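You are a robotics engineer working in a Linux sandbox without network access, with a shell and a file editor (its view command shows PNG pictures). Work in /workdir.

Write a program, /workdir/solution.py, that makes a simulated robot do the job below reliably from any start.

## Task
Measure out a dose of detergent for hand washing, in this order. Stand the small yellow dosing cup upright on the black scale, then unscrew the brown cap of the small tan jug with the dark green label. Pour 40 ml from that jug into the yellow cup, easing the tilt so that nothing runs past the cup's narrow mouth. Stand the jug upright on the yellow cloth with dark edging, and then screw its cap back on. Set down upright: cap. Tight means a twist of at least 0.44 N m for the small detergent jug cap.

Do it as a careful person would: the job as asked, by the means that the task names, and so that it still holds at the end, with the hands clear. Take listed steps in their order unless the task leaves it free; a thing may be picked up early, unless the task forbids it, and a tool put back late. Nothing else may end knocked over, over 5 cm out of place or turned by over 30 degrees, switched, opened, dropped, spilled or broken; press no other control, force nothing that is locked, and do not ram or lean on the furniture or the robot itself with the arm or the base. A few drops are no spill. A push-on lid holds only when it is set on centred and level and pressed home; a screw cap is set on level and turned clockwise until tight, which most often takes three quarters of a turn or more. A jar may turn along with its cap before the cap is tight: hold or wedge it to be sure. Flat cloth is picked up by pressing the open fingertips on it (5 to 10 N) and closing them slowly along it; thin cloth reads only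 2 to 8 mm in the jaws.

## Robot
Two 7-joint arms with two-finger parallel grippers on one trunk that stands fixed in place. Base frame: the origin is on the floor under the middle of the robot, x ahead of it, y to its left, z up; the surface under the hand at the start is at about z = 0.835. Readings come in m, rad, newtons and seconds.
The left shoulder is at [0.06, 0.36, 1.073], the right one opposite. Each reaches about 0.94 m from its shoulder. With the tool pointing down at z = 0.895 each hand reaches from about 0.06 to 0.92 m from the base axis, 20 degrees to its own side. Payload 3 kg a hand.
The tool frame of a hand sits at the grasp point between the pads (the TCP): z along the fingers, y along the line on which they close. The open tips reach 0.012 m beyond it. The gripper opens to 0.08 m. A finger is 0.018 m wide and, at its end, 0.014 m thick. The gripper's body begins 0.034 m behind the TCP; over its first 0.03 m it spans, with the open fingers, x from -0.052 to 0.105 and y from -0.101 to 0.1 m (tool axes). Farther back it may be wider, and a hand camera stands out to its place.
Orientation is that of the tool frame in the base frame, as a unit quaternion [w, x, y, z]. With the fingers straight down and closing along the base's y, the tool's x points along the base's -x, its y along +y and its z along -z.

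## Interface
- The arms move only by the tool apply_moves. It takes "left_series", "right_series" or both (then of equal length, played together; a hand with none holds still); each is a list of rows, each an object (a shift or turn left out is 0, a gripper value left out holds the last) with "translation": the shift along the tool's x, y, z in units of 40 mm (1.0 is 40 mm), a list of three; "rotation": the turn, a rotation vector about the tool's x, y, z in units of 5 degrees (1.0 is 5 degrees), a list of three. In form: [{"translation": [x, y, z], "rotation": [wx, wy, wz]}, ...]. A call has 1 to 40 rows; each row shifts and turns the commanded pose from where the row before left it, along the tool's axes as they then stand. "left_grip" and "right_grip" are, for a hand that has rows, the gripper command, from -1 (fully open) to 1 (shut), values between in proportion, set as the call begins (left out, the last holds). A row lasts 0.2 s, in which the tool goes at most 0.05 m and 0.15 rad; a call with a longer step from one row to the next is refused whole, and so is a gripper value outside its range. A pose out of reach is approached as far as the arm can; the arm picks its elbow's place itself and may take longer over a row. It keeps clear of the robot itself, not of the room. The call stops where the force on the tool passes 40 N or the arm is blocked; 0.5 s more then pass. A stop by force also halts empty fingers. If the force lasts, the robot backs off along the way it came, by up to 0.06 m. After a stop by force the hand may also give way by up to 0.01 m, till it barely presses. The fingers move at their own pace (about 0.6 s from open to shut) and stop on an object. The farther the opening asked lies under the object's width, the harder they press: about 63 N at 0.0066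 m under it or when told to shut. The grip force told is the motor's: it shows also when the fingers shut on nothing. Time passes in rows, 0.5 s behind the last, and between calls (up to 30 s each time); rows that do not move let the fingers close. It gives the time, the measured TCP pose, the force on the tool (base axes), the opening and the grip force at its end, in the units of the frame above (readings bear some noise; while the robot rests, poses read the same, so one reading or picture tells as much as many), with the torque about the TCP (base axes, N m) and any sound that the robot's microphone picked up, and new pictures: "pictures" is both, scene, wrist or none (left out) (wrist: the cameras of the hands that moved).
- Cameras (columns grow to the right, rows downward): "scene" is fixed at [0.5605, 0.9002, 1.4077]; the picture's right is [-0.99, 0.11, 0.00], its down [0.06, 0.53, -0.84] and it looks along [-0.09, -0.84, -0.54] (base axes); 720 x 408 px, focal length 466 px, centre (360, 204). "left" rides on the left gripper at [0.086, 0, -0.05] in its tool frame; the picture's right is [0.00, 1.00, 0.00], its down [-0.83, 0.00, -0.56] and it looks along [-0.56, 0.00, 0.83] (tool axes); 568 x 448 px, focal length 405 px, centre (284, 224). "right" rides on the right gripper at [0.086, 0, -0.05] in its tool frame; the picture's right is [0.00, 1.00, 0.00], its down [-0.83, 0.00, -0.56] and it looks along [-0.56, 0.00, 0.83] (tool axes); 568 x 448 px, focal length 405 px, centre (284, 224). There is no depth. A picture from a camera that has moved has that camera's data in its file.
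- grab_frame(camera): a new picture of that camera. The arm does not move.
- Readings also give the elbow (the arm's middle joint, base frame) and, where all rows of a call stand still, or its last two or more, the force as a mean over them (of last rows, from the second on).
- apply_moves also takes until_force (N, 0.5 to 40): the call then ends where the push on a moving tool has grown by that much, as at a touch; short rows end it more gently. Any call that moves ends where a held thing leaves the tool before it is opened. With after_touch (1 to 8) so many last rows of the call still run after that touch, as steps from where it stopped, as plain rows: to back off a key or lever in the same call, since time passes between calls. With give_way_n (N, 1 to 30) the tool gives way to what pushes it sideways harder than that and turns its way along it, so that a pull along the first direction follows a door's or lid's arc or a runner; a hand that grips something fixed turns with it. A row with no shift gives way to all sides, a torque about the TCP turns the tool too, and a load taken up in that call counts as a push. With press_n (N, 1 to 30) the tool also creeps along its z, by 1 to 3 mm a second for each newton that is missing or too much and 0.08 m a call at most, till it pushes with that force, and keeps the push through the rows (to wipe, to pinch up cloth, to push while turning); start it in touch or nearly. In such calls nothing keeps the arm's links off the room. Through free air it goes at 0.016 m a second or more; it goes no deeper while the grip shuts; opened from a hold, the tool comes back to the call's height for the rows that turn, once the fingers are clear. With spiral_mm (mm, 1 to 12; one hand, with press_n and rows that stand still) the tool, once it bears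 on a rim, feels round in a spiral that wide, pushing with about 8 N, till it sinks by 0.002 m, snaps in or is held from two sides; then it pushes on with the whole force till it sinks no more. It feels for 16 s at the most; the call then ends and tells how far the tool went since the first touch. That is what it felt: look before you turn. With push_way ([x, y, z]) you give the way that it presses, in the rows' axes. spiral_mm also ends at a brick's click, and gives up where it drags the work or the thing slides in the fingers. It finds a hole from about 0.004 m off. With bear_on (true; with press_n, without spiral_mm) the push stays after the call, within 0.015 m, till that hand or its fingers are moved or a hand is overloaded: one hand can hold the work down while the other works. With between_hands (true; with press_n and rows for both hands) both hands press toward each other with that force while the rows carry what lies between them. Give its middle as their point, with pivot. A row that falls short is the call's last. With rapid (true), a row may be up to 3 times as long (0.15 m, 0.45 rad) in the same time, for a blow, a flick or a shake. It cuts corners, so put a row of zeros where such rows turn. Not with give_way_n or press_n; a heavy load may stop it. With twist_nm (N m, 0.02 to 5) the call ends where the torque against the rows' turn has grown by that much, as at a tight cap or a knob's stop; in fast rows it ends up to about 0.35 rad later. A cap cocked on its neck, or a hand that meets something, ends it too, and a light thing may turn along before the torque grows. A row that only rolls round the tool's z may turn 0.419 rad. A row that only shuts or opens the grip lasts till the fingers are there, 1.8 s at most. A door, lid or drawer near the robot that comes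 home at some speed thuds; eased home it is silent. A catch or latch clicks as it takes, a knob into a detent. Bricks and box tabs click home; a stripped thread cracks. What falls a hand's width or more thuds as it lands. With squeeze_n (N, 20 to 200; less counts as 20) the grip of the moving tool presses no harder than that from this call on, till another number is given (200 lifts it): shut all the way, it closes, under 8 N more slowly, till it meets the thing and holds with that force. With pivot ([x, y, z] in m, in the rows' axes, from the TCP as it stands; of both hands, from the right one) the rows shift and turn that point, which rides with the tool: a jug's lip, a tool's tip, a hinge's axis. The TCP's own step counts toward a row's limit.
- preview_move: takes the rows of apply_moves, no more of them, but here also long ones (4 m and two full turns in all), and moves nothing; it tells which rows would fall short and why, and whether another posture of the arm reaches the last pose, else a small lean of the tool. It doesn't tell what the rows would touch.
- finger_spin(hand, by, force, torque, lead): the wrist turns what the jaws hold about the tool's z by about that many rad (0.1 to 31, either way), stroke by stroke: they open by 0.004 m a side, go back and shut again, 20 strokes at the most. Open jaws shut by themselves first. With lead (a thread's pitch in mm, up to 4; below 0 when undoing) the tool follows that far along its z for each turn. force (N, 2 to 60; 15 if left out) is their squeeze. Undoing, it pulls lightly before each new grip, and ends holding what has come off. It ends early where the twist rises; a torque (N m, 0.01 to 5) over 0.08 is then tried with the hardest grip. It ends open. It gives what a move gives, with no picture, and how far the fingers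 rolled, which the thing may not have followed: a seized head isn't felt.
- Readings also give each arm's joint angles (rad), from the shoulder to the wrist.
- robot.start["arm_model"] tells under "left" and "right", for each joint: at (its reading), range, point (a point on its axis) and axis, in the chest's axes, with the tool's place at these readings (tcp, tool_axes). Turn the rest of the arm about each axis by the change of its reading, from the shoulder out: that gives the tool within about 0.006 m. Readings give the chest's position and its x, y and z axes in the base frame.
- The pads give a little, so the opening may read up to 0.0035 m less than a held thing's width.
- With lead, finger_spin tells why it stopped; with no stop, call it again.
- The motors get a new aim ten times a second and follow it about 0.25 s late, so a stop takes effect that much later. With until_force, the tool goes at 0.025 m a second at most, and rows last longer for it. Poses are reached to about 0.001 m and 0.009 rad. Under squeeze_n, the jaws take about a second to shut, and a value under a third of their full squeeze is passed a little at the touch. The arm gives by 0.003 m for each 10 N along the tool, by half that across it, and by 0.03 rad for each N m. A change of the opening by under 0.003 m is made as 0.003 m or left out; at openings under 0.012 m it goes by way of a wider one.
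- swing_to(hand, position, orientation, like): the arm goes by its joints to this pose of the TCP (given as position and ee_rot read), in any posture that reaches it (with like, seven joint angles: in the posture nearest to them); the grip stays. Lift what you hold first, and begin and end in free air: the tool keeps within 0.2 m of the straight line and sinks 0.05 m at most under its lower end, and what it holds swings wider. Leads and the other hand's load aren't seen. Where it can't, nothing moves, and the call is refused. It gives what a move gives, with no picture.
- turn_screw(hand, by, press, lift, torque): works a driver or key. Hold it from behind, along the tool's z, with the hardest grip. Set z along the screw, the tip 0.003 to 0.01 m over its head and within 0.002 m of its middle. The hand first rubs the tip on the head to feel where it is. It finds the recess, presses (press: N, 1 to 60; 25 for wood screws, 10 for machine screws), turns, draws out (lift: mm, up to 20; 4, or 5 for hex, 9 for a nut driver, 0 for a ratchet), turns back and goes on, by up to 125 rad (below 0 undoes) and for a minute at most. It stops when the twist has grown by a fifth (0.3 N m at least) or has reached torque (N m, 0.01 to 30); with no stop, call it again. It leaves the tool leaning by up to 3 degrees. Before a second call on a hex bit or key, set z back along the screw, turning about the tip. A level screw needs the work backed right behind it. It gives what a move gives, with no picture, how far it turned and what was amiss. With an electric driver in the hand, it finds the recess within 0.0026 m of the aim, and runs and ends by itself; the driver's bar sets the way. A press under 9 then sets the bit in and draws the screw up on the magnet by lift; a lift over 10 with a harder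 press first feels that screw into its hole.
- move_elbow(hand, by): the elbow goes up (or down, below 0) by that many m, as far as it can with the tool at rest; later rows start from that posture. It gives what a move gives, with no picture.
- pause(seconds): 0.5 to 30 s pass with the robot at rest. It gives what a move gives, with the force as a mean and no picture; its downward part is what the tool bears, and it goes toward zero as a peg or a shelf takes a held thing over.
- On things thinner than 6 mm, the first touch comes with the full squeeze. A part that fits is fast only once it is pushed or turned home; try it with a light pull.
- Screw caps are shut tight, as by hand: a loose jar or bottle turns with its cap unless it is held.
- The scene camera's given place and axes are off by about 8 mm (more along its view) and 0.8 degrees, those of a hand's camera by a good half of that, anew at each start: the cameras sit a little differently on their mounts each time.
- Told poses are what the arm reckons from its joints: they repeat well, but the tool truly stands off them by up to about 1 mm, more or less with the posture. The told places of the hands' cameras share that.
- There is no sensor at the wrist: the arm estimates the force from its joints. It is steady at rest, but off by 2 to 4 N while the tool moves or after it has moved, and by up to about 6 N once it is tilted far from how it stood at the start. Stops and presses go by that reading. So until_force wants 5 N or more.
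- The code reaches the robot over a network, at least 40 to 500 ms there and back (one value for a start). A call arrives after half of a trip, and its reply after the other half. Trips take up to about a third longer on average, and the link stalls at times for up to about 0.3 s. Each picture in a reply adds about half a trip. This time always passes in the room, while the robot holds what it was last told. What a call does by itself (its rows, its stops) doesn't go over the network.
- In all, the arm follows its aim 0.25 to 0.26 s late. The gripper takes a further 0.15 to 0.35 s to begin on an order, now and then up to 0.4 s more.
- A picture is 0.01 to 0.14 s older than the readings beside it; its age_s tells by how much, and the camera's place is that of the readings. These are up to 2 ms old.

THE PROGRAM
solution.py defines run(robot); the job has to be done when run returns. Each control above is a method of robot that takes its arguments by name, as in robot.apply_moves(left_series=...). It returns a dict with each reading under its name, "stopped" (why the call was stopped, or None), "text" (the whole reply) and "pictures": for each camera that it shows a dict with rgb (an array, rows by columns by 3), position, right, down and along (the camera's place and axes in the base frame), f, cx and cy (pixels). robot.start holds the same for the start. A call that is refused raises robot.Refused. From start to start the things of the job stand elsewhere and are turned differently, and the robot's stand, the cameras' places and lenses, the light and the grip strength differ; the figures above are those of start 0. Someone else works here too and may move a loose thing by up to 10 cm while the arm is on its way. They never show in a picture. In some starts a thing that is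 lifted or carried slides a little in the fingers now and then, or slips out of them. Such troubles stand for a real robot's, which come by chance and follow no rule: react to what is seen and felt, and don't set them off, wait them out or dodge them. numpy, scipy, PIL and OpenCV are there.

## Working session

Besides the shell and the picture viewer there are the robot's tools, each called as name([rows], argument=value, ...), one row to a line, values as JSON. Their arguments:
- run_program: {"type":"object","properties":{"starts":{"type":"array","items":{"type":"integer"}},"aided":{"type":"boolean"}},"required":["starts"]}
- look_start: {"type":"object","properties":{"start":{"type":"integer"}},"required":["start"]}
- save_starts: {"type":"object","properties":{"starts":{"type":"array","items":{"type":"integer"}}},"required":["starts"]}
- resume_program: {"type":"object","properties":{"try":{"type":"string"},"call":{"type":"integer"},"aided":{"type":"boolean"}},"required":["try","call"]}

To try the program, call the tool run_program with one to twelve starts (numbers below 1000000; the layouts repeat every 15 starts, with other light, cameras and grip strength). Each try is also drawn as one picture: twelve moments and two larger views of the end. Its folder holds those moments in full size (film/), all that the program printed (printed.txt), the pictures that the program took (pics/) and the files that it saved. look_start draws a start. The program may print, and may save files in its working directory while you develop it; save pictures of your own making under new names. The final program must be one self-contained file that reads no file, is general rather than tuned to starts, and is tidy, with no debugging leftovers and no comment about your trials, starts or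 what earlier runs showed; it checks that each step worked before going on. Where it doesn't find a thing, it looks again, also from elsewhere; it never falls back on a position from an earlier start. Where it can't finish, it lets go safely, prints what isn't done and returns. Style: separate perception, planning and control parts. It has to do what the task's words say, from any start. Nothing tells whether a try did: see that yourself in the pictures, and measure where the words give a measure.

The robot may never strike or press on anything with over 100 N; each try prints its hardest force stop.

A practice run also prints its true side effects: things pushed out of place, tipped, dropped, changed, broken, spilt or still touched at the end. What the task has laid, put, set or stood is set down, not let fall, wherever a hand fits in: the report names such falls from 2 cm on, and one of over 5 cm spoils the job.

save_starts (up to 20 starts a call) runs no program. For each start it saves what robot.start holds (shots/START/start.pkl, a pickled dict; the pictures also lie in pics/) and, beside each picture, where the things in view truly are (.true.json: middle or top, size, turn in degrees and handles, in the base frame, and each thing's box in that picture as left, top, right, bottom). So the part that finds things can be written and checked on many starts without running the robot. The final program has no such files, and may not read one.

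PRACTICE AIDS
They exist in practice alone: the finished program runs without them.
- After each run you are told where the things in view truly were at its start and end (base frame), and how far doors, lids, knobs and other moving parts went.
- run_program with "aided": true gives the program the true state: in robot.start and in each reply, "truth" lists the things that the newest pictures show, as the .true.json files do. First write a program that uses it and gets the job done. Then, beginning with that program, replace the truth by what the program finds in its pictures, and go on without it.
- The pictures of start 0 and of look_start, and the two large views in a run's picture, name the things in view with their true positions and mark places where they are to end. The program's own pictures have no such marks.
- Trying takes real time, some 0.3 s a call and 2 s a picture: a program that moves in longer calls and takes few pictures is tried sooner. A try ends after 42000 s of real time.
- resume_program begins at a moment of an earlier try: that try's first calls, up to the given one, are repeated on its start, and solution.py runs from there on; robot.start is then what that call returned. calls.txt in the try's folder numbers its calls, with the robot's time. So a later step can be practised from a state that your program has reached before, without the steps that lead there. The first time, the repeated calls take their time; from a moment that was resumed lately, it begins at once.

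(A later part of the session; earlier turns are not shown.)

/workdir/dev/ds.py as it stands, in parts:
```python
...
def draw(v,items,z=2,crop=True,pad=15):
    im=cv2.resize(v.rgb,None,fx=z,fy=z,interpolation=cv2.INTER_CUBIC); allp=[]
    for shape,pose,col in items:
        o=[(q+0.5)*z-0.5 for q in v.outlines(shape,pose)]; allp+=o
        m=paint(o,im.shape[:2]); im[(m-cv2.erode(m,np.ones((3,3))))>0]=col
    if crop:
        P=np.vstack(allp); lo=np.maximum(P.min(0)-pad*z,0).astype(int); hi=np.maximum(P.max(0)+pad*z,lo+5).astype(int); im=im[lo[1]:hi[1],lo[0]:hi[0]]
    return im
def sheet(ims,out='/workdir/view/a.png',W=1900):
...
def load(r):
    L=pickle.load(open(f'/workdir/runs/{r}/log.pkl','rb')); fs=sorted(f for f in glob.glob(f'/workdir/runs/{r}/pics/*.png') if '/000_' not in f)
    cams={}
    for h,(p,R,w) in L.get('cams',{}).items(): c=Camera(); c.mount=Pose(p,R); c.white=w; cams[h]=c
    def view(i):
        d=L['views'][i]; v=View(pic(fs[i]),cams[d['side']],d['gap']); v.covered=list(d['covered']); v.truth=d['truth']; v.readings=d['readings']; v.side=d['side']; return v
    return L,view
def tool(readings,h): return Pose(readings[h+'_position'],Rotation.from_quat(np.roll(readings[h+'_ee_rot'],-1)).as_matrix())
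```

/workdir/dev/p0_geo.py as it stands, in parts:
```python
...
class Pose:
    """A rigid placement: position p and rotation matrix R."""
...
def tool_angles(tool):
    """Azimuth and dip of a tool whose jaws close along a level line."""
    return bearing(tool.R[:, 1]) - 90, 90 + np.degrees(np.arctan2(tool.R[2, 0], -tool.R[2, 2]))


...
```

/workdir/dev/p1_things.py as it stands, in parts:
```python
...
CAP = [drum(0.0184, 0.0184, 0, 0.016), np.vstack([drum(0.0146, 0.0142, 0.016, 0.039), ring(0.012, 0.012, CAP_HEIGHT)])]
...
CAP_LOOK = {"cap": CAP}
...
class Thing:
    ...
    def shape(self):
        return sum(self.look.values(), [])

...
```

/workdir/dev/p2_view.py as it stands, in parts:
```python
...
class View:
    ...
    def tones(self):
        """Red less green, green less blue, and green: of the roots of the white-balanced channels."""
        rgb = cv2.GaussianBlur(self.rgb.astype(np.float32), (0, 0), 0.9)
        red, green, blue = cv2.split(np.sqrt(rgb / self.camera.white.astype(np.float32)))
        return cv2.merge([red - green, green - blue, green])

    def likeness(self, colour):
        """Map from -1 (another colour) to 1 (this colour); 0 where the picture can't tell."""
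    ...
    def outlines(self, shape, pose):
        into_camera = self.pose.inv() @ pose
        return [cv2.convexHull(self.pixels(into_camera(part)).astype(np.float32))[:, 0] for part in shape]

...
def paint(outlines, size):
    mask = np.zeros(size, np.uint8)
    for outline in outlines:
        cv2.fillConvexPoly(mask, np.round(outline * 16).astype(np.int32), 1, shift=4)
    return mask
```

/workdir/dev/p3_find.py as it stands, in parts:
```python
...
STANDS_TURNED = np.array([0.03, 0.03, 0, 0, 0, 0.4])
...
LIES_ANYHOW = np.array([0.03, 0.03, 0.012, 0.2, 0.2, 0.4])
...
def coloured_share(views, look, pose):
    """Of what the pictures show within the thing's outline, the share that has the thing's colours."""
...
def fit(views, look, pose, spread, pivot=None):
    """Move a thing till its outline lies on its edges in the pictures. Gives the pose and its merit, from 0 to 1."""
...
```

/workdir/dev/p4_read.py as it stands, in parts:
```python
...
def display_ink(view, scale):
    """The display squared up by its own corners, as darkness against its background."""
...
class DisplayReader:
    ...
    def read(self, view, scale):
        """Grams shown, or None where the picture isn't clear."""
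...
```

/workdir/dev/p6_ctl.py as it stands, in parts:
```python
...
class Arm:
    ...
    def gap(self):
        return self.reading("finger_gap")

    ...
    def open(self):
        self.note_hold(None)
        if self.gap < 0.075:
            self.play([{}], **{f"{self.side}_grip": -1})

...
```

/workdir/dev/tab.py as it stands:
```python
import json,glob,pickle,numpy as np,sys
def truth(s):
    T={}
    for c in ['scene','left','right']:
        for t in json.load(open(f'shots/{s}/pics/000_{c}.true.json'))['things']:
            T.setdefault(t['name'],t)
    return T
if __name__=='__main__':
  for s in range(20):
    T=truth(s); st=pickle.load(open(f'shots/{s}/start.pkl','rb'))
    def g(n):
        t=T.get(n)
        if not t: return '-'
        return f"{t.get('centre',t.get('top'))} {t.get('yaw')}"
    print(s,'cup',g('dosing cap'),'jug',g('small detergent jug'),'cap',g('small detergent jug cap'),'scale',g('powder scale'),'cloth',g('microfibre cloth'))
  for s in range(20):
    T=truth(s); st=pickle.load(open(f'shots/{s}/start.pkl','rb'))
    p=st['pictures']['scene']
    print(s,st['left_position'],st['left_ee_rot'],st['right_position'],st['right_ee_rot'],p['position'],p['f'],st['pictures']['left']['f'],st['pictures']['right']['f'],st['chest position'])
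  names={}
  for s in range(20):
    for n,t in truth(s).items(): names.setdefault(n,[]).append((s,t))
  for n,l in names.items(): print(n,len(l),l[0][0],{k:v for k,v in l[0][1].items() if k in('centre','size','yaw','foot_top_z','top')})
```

View /workdir/view/a.png

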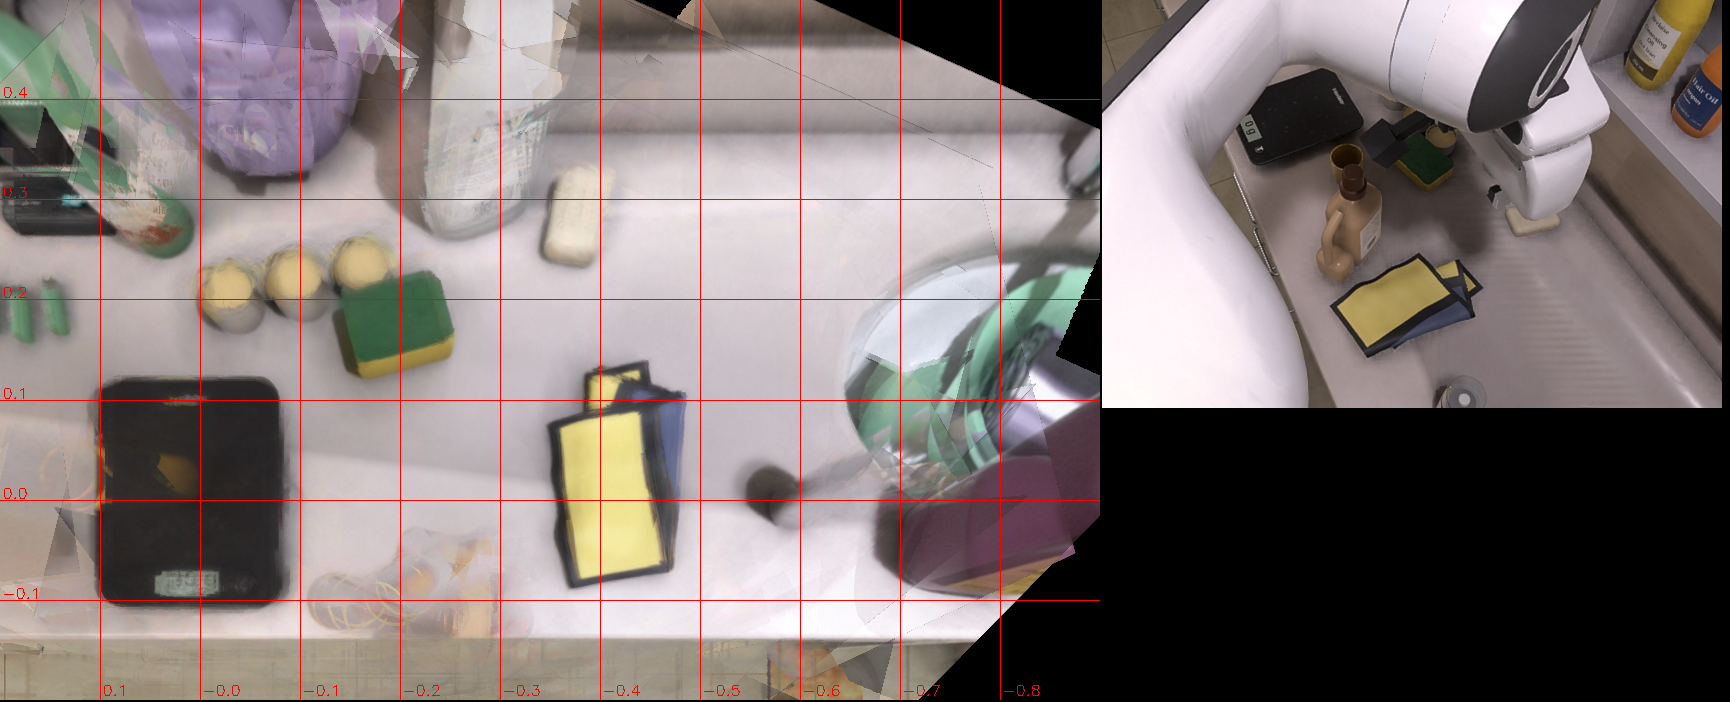

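```bash
cd /workdir/dev; cat kin.py | head -40; cat > t13.py <<'E'
exec(open('/workdir/dev/ds.py').read())
L,view=load('033_start34')
for n,name,a,r in L['calls']:
    if n in(394,395,396): T=tool(r,'left'); print(n,T.p,np.round(tool_angles(T)),r['left_elbow'],r['left_joint angles'])
for run in('032_start33','032_start34','032_start40','032_start43'):
    L,view=load(run)
    for n,name,a,r in L['calls']:
        if name=='finger_spin': print(run,n,np.round(tool_angles(tool(r,'right'))),r['right_joint angles'][6],r['fingers rolled'],r['strokes'],r['right_elbow'])
L,view=load('032_start44'); v=view(127)
e=[e for e in L['events'] if e[2]==[127]][0]; P=Pose(*e[3][0])
s,m=fit([v],CAP_LOOK,P,STANDS_TURNED); print(m,coloured_share([v],CAP_LOOK,s),s.gap(P))
s,m=fit([v],CAP_LOOK,P,LIES_ANYHOW); print(m,coloured_share([v],CAP_LOOK,s),s.gap(P),s.lean)
ins=paint(v.outlines(CAP,s),v.rgb.shape[:2])>0; print(np.percentile(v.tones[ins],[5,25,50,75,95],axis=0).round(2))
lk=((v.likeness('cap')+1)*127).astype(np.uint8)
L,view=load('032_start41'); ims=[draw(v,[(CAP,s,(0,255,255))],z=1,crop=False),lk]
for i,r,t,_,sc in L['reads'][:3]:
    ink=display_ink(view(i),Pose(*sc)); ims.append(cv2.resize((255-255*ink/ink.max()).astype(np.uint8),None,fx=4,fy=4))
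sheet(ims,W=1500)
E
python3 t13.py
```

```text
import pickle,numpy as np
from lib0 import *
st=pickle.load(open('/workdir/shots/0/start.pkl','rb'))
CH=np.array([0,0,1.073])
def rod(a,t):
    K=np.array([[0,-a[2],a[1]],[a[2],0,-a[0]],[-a[1],a[0],0]]); return np.eye(3)+np.sin(t)*K+(1-np.cos(t))*K@K
class Arm:
    def __init__(s,h):
        m=st['arm_model'][h]; s.at=np.array(m['at']); s.rg=np.array(m['range']); s.pt=np.array(m['point'])+CH; s.ax=np.array([unit(a) for a in m['axis']]); s.tcp=np.array(m['tcp'])+CH
        s.R=Rot.from_matrix(np.array(m['tool_axes']).T).as_matrix()
    def fk(s,q):
        R=np.eye(3);t=np.zeros(3);P=[];A=[]
        for i in range(7):
            P.append(R@s.pt[i]+t);A.append(R@s.ax[i])
            r=rod(s.ax[i],q[i]-s.at[i]); t=t+R@(s.pt[i]-r@s.pt[i]); R=R@r
        return R@s.tcp+t,R@s.R,np.array(P),np.array(A)
    def ik(s,p,R,q,it=60,pref=None,k=0.0):
        q=q.copy()
        for i in range(it):
            x,X,P,A=s.fk(q)
            e=np.r_[p-x,0.3*Rot.from_matrix(R@X.T).as_rotvec()]
            J=np.vstack([np.cross(A,x-P).T,0.3*A.T])
            Ji=J.T@np.linalg.inv(J@J.T+1e-4*np.eye(6))
            dq=Ji@e
            if pref is not None and i<it-4: dq+=k*(np.eye(7)-Ji@J)@(pref-q)
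            elif np.linalg.norm(e)<1e-4: break
            q=np.clip(q+dq*min(1,0.3/np.abs(dq).max()),s.rg[:,0],s.rg[:,1])
        return q,np.linalg.norm(e)
    def margin(s,q): return min((q-s.rg[:,0]).min(),(s.rg[:,1]-q).min())
    def family(s,p,R,n=60,seed=0):
        rng=np.random.default_rng(seed);out=[]
        for i in range(n):
            q0=rng.uniform(s.rg[:,0],s.rg[:,1]);q0[0]*=0.5;q0[2]*=0.5
            q,e=s.ik(p,R,q0)
            if e<1e-3: out.append(q)
        return out
394 [ 0.571  -0.0361  0.8532] [-60.  66.] [0.061, 0.0359, 1.1119] [1.822, 1.401, -1.398, 1.998, 1.902, 1.215, -1.314]
395 [0.5326 0.1619 1.0644] [-143.  154.] [-0.0669, 0.0609, 1.1079] [2.231, 1.473, -1.623, 2.498, 0.764, 0.543, -2.339]
396 [0.5334 0.1615 0.8962] [-143.  154.] [-0.0469, 0.052, 1.0681] [2.145, 1.497, -1.222, 2.473, 0.866, 0.325, -2.082]
032_start33 61 [-105.   90.] -3.327 -7.505 3 [0.284, -0.2089, 1.2569]
032_start33 259 [-266.   91.] -0.878 4.433 4 [0.2271, -0.2772, 1.3411]
032_start34 61 [-85.  90.] -3.508 -7.854 3 [0.2569, -0.2449, 1.306]
032_start34 268 [-261.   90.] -0.925 4.259 4 [0.1589, -0.298, 1.3779]
032_start40 62 [-95.  90.] -3.423 -7.679 3 [0.2661, -0.1789, 1.2509]
032_start40 256 [-264.   90.] -0.806 4.259 4 [0.214, -0.2648, 1.345]
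032_start43 61 [-95.  90.] -3.478 -7.679 3 [0.253, -0.2651, 1.3178]
0.39931865920087994 0.5174269950208585 (np.float64(0.002486569097158871), np.float64(0.556546528853233))
0.5480553682597533 0.5609507886893945 (np.float64(0.0018444049341824727), np.float64(9.192676653129439)) 87.89548785395206
[[0.52 0.36 5.08]
 [0.86 0.69 5.95]
 [1.01 0.9  6.7 ]
 [1.1  1.43 8.  ]
 [1.22 1.63 9.25]]
```

View /workdir/view/a.png

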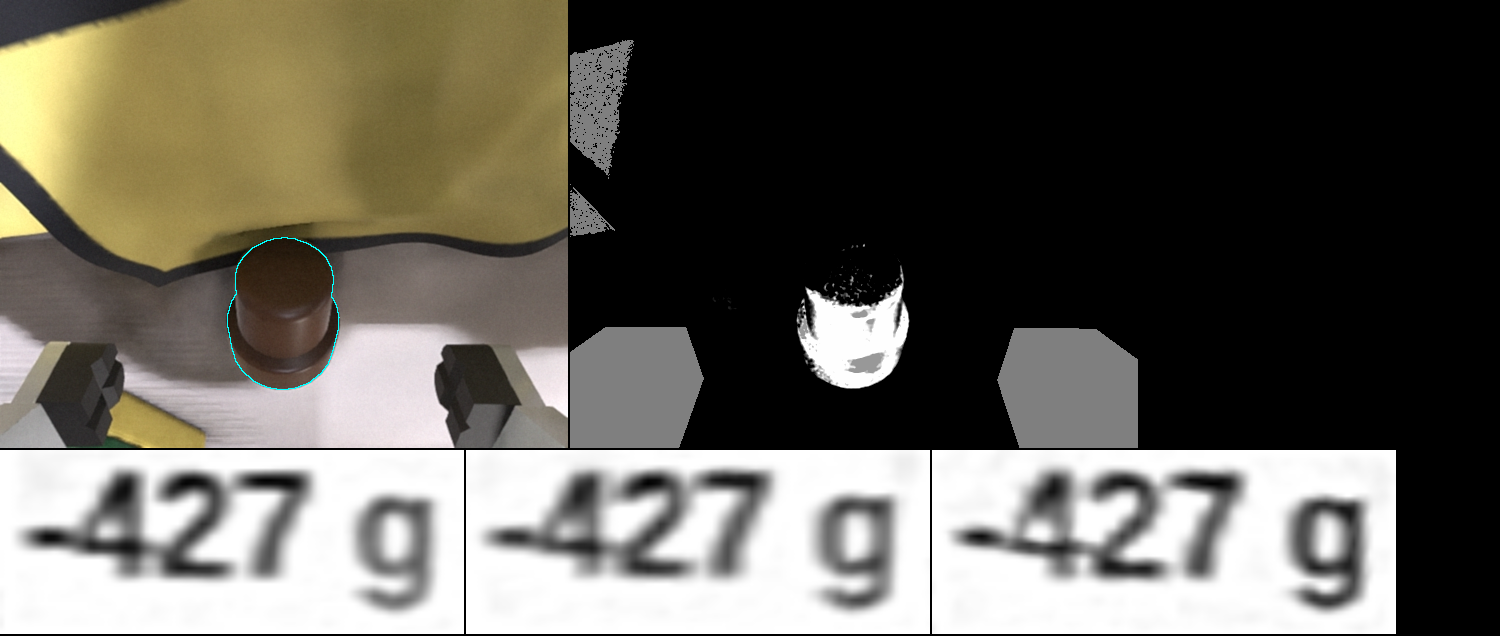

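```bash
cd /workdir/dev; ls; wc -l p*.py; cat build.sh; cat p0_geo.py p1*.py
```

```text
build.sh
c1.py
cal.py
ds.py
e1.py
e2.py
e3.py
e4.py
e5.py
e6.py
e7.py
e8.py
e9.py
ev1.py
ev2.py
ev3.py
ev4.py
ev5.py
ev6.py
flt.py
geo.py
glyph.py
glyph2.py
glyph3.py
hook.py
k1.py
k2.py
k3.py
kin.py
lg.py
lib0.py
m2.py
m3.py
m4.py
m5.py
mock.py
mont.py
o1.py
old_p5.txt
old_p6.txt
p0_geo.py
p1_things.py
p2_view.py
p3_find.py
p4_read.py
p5_plan.py
p6_ctl.py
p7_job.py
rd.py
shape.py
shape2.py
sl.py
sub.py
t1.py
t10.py
t11.py
t12.py
t13.py
t2.py
t3.py
t4.py
t5.py
t6.py
t7.py
t8.py
t9.py
tab.py
v1.py
viz.py
w1.py
w2.py
w3.py
x1.py
x2.py
x3.py
  122 p0_geo.py
  120 p1_things.py
  158 p2_view.py
  185 p3_find.py
   79 p4_read.py
  372 p5_plan.py
  178 p6_ctl.py
  498 p7_job.py
 1712 total
#!/bin/bash
# build.sh [log|final] [extra file]
cd /workdir; cat dev/p[0-9]_*.py > solution.py
case $1 in log) cat dev/hook.py $2 >> solution.py;; esac
python3 -c "import solution" && wc -l solution.py
"""Measure out a dose of detergent: cup onto the scale, cap off, pour, jug onto the cloth, cap on.

The file has four parts: geometry, perception, planning and control.
Lengths are in metres and angles in degrees unless a name says otherwise.
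"""
from collections import namedtuple
from contextlib import suppress
from functools import cached_property
from itertools import combinations, product

import cv2
import numpy as np
from scipy.optimize import least_squares
from scipy.spatial import Delaunay, cKDTree
from scipy.spatial.transform import Rotation

# ============================================================================ geometry

UP = np.array([0.0, 0.0, 1.0])


class Pose:
    """A rigid placement: position p and rotation matrix R."""

    def __init__(self, p=(0, 0, 0), R=np.eye(3)):
        self.p, self.R = np.array(p, float), np.array(R, float)

    def __matmul__(self, other):
        return Pose(self.p + self.R @ other.p, self.R @ other.R)

    def __call__(self, points):
        return np.asarray(points) @ self.R.T + self.p

    def inv(self):
        return Pose(-self.R.T @ self.p, self.R.T)

    def shifted(self, by):
        return Pose(self.p + by, self.R)

    def raised(self, by):
        return self.shifted(by * UP)

    def at_height(self, z):
        return self.raised(z - self.p[2])

    def gap(self, other):
        """Distance and angle to another pose."""
        return np.linalg.norm(self.p - other.p), np.degrees(np.linalg.norm(log_rot(self.R.T @ other.R)))

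    def apart(self, other):
        """Distance to another pose as seen from above."""
        return np.linalg.norm(self.p[:2] - other.p[:2])

    @property
    def yaw(self):
        return bearing(self.R[:, 0])

    @property
    def lean(self):
        return np.degrees(np.arccos(np.clip(self.R[2, 2], -1, 1)))


def exp_rot(vector_rad):
    return cv2.Rodrigues(np.array(vector_rad, float))[0]


def log_rot(R):
    return Rotation.from_matrix(R).as_rotvec()


def turn(axis, angle):
    return exp_rot(np.asarray(axis, float) * np.radians(angle))


def swing_between(a, b):
    """The least turn, as a vector in rad, that takes one direction into another."""
    axis = np.cross(a, b)
    return axis / max(np.linalg.norm(axis), 1e-9) * np.arctan2(np.linalg.norm(axis), np.dot(a, b))


def heading(angle):
    return np.array([np.cos(np.radians(angle)), np.sin(np.radians(angle)), 0.0])


def bearing(vector):
    return np.degrees(np.arctan2(vector[1], vector[0]))


def wrap(angle):
    return (angle + 180) % 360 - 180


def standing(xy, z, yaw=0.0):
    return Pose([xy[0], xy[1], z], turn(UP, yaw))


def tool_axes(azimuth, dip=90.0):
    """Fingers point along the azimuth, dipped below the level; the camera trails or hangs under them."""
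    return turn(UP, azimuth) @ turn([0, 1, 0], dip - 90) @ np.diag([-1.0, 1.0, -1.0])


def tool_angles(tool):
    """Azimuth and dip of a tool whose jaws close along a level line."""
    return bearing(tool.R[:, 1]) - 90, 90 + np.degrees(np.arctan2(tool.R[2, 0], -tool.R[2, 2]))


def ring(a, b, z, power=2.0, x=0.0, n=24):
    """Level superellipse with half axes a and b; a higher power gives a squarer outline."""
    t = np.linspace(0, 2 * np.pi, n, endpoint=False)
    c, s = np.cos(t), np.sin(t)
    return np.c_[x + a * np.sign(c) * np.abs(c) ** (2 / power), b * np.sign(s) * np.abs(s) ** (2 / power), np.full(n, z)]


def block(low, high, step=0.012):
    """Points that fill a box."""
    return np.array(list(product(*[np.linspace(a, b, max(2, int((b - a) / step) + 1)) for a, b in zip(low, high)])))


def solid(shape, step=0.007):
    """Points that fill a list of convex point sets."""
    grids = [block(part.min(0), part.max(0), step) for part in shape]
    return np.vstack([*shape, *(grid[Delaunay(part).find_simplex(grid) >= 0] for part, grid in zip(shape, grids))])


# ---------------------------------------------------------------------------- what is known of robot and things

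COUNTER_Z = 0.835
CLOTH_Z = COUNTER_Z + 0.012
CAMERA_ON_TOOL = Pose([0.086, 0, -0.05], np.column_stack([[0, 1, 0], [-0.8269, 0, -0.5624], [-0.5624, 0, 0.8269]]))
PAD_MARKS = np.array([[-0.0051, 0.04, 0.0114], [0.0061, 0.05, 0.0111]])  # innermost and topmost point of a pad in the picture
FINGER = np.vstack([block([-0.01, -0.001, 0], [0.01, 0.018, 0.013], 1), block([-0.012, 0, -0.034], [0.012, 0.03, -0.012], 1)])
OPEN_FINGERS = np.vstack([block([-0.009, 0.04 * side, -0.034], [0.009, 0.058 * side, 0.012]) for side in (-1, 1)])
HAND = np.vstack([
    block([-0.032, -0.103, -0.105], [0.032, 0.103, -0.034]), block([-0.052, -0.022, -0.09], [0, 0.022, -0.034]),
    block([0.06, -0.02, -0.085], [0.11, 0.02, -0.034]), block([-0.05, -0.05, -0.26], [0.05, 0.05, -0.105], 0.02), OPEN_FINGERS,
])


def drum(r_low, r_high, z_low, z_high):
    return np.vstack([ring(r_low, r_low, z_low), ring(r_high, r_high, z_high)])


def rod(start, end, radius):
    ball = radius * np.vstack([ring(np.cos(a), np.cos(a), np.sin(a), n=8) for a in (-1.2, -0.5, 0, 0.5, 1.2)])
    return np.vstack([ball + start, ball + end])


# A shape is a list of convex point sets; its origin lies in the middle of its foot.
CUP_RADIUS, CUP_HEIGHT = 0.0278, 0.057
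CUP = [drum(0.024, CUP_RADIUS, 0, CUP_HEIGHT)]

CAP_HEIGHT = 0.042
CAP = [drum(0.0184, 0.0184, 0, 0.016), np.vstack([drum(0.0146, 0.0142, 0.016, 0.039), ring(0.012, 0.012, CAP_HEIGHT)])]

# The jug's z runs up through its neck and its x points to its handle.
NECK_RADIUS, NECK_TOP, CAP_SEAT = 0.0136, 0.176, 0.163
JUG = [
    np.vstack([ring(0.0365, 0.0265, 0, 4), ring(0.0395, 0.0306, 0.005, 4), ring(0.0395, 0.0306, 0.128, 4),
               ring(0.0364, 0.0271, 0.138, 3.3), ring(0.0289, 0.021, 0.15, 2.4), ring(0.0156, 0.0156, 0.16)]),
    drum(NECK_RADIUS, NECK_RADIUS, 0.155, NECK_TOP),
    np.vstack([ring(a, b, z, 3, 0.054) for a, b, z in ((0.0185, 0.0242, 0.001), (0.0205, 0.0262, 0.008), (0.0205, 0.0262, 0.048), (0.0155, 0.0212, 0.056))]),
    rod([0.068, 0, 0.05], [0.066, 0, 0.123], 0.007),
    rod([0.066, 0, 0.123], [0.0556, 0, 0.137], 0.007),
    rod([0.0556, 0, 0.137], [0.034, 0, 0.137], 0.007),
]

# The scale's origin lies under the middle of its display, and its x points to its pan.
SCALE_MIDDLE, SCALE_HALF, SCALE_HEIGHT = 0.085, np.array([0.11, 0.085]), 0.018
PAN_AT = np.array([0.103, 0, SCALE_HEIGHT])
DISPLAY_HALF = np.array([0.01275, 0.03075])
DISPLAY = [block([*-DISPLAY_HALF, SCALE_HEIGHT], [*DISPLAY_HALF, SCALE_HEIGHT], 1)]
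SCALE = [np.vstack([ring(*SCALE_HALF, z, 12, SCALE_MIDDLE, n=40) for z in (0.003, SCALE_HEIGHT)])]

# How a thing looks: its shapes by colour, the foremost first.
CUP_LOOK = {"cup": CUP}
CAP_LOOK = {"cap": CAP}
OPEN_JUG_LOOK = {"jug": JUG}
SHUT_JUG_LOOK = {"cap": [part + CAP_SEAT * UP for part in CAP], "jug": JUG}
SCALE_LOOK = {"display": DISPLAY, "black": SCALE}

# Colours as margins that must all be positive, from the roots of the white-balanced channels:
# r is red less green, y is green less blue and l is green.
COLOURS = {
    "cup": lambda r, y, l: [(r - 0.56) / 0.12, (y - 1.75) / 0.2],
    "cap": lambda r, y, l: [(r - 0.62) / 0.2, (r + 0.1 - y) / 0.15, (y - r + 1.0) / 0.2, (2.1 - r) / 0.15],
    "jug": lambda r, y, l: [(r - 0.52) / 0.12, (1.9 - y) / 0.2, (y - 0.6) / 0.2, (y - r) / 0.15],
    "label": lambda r, y, l: [(0.15 - r) / 0.1, (r + 0.8) / 0.1, (y - 0.5) / 0.15, (1.5 - y) / 0.15, (10 - l) / 0.7],
    "cloth": lambda r, y, l: [(0.42 - r) / 0.12, (r + 0.7) / 0.15, (y - 1.9) / 0.4],
    "display": lambda r, y, l: [(-0.2 - r) / 0.1, (r + 1.0) / 0.15, (0.9 - y) / 0.2, (l - 8) / 1.0],
    "black": lambda r, y, l: [(8.8 - l) / 1.0, (0.4 - np.abs(r)) / 0.1, (0.5 - np.abs(y)) / 0.15],
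}

# A grip: how far above the thing's foot it is, what the jaws may read on it, and their squeeze in N.
Grip = namedtuple("Grip", "z narrowest widest squeeze")
CUP_GRIP = Grip(0.043, 0.046, 0.059, 20)
CAP_GRIP = Grip(0.032, 0.024, 0.04, 20)
SHUT_JUG_GRIP = Grip(CAP_SEAT + CAP_GRIP.z, 0.024, 0.04, 200)
OPEN_JUG_GRIP = Grip(0.174, 0.022, 0.04, 200)
FLANK_GRIP = Grip(0.103, 0.055, 0.066, 200)


class Thing:
    """A loose thing, and where it was last seen or felt. While a hand holds it, its pose rides with that hand."""

    def __init__(self, name, look, grip=None, side_lean=None):
        """A round thing is given the lean that it has when it lies on its side."""
        self.name, self.look, self.grip = name, look, grip
        self.is_round = side_lean is not None
        self.rests = [self.resting_at(lean) for lean in ((0, side_lean, 180) if self.is_round else (0,))]
        self.holder, self.in_holder, self.located = None, None, False

    @property
    def shape(self):
        return sum(self.look.values(), [])

    def resting_at(self, lean):
        """The thing on the level z = 0; if it leans, with its middle over the origin."""
        R = turn([0, 1, 0], lean)
        points = np.vstack(self.shape) @ R.T
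        return Pose([-points[:, 0].mean(), 0, -points[:, 2].min()], R) if lean else Pose()

    @property
    def pose(self):
        return self.holder.pose @ self.in_holder if self.holder else self.in_holder

    @pose.setter
    def pose(self, pose):
        self.in_holder = self.holder.pose.inv() @ pose if self.holder else pose

    def pass_to(self, holder):
        pose, self.holder = self.pose, holder
        self.pose = pose


class Cloth:
    """The folded cloth, by points that cover its yellow top face."""

    def __init__(self, points):
        self.points, self.p = points, points.mean(0)

    def distance(self, point):
        return np.linalg.norm(self.points[:, :2] - point[:2], axis=1).min()
```

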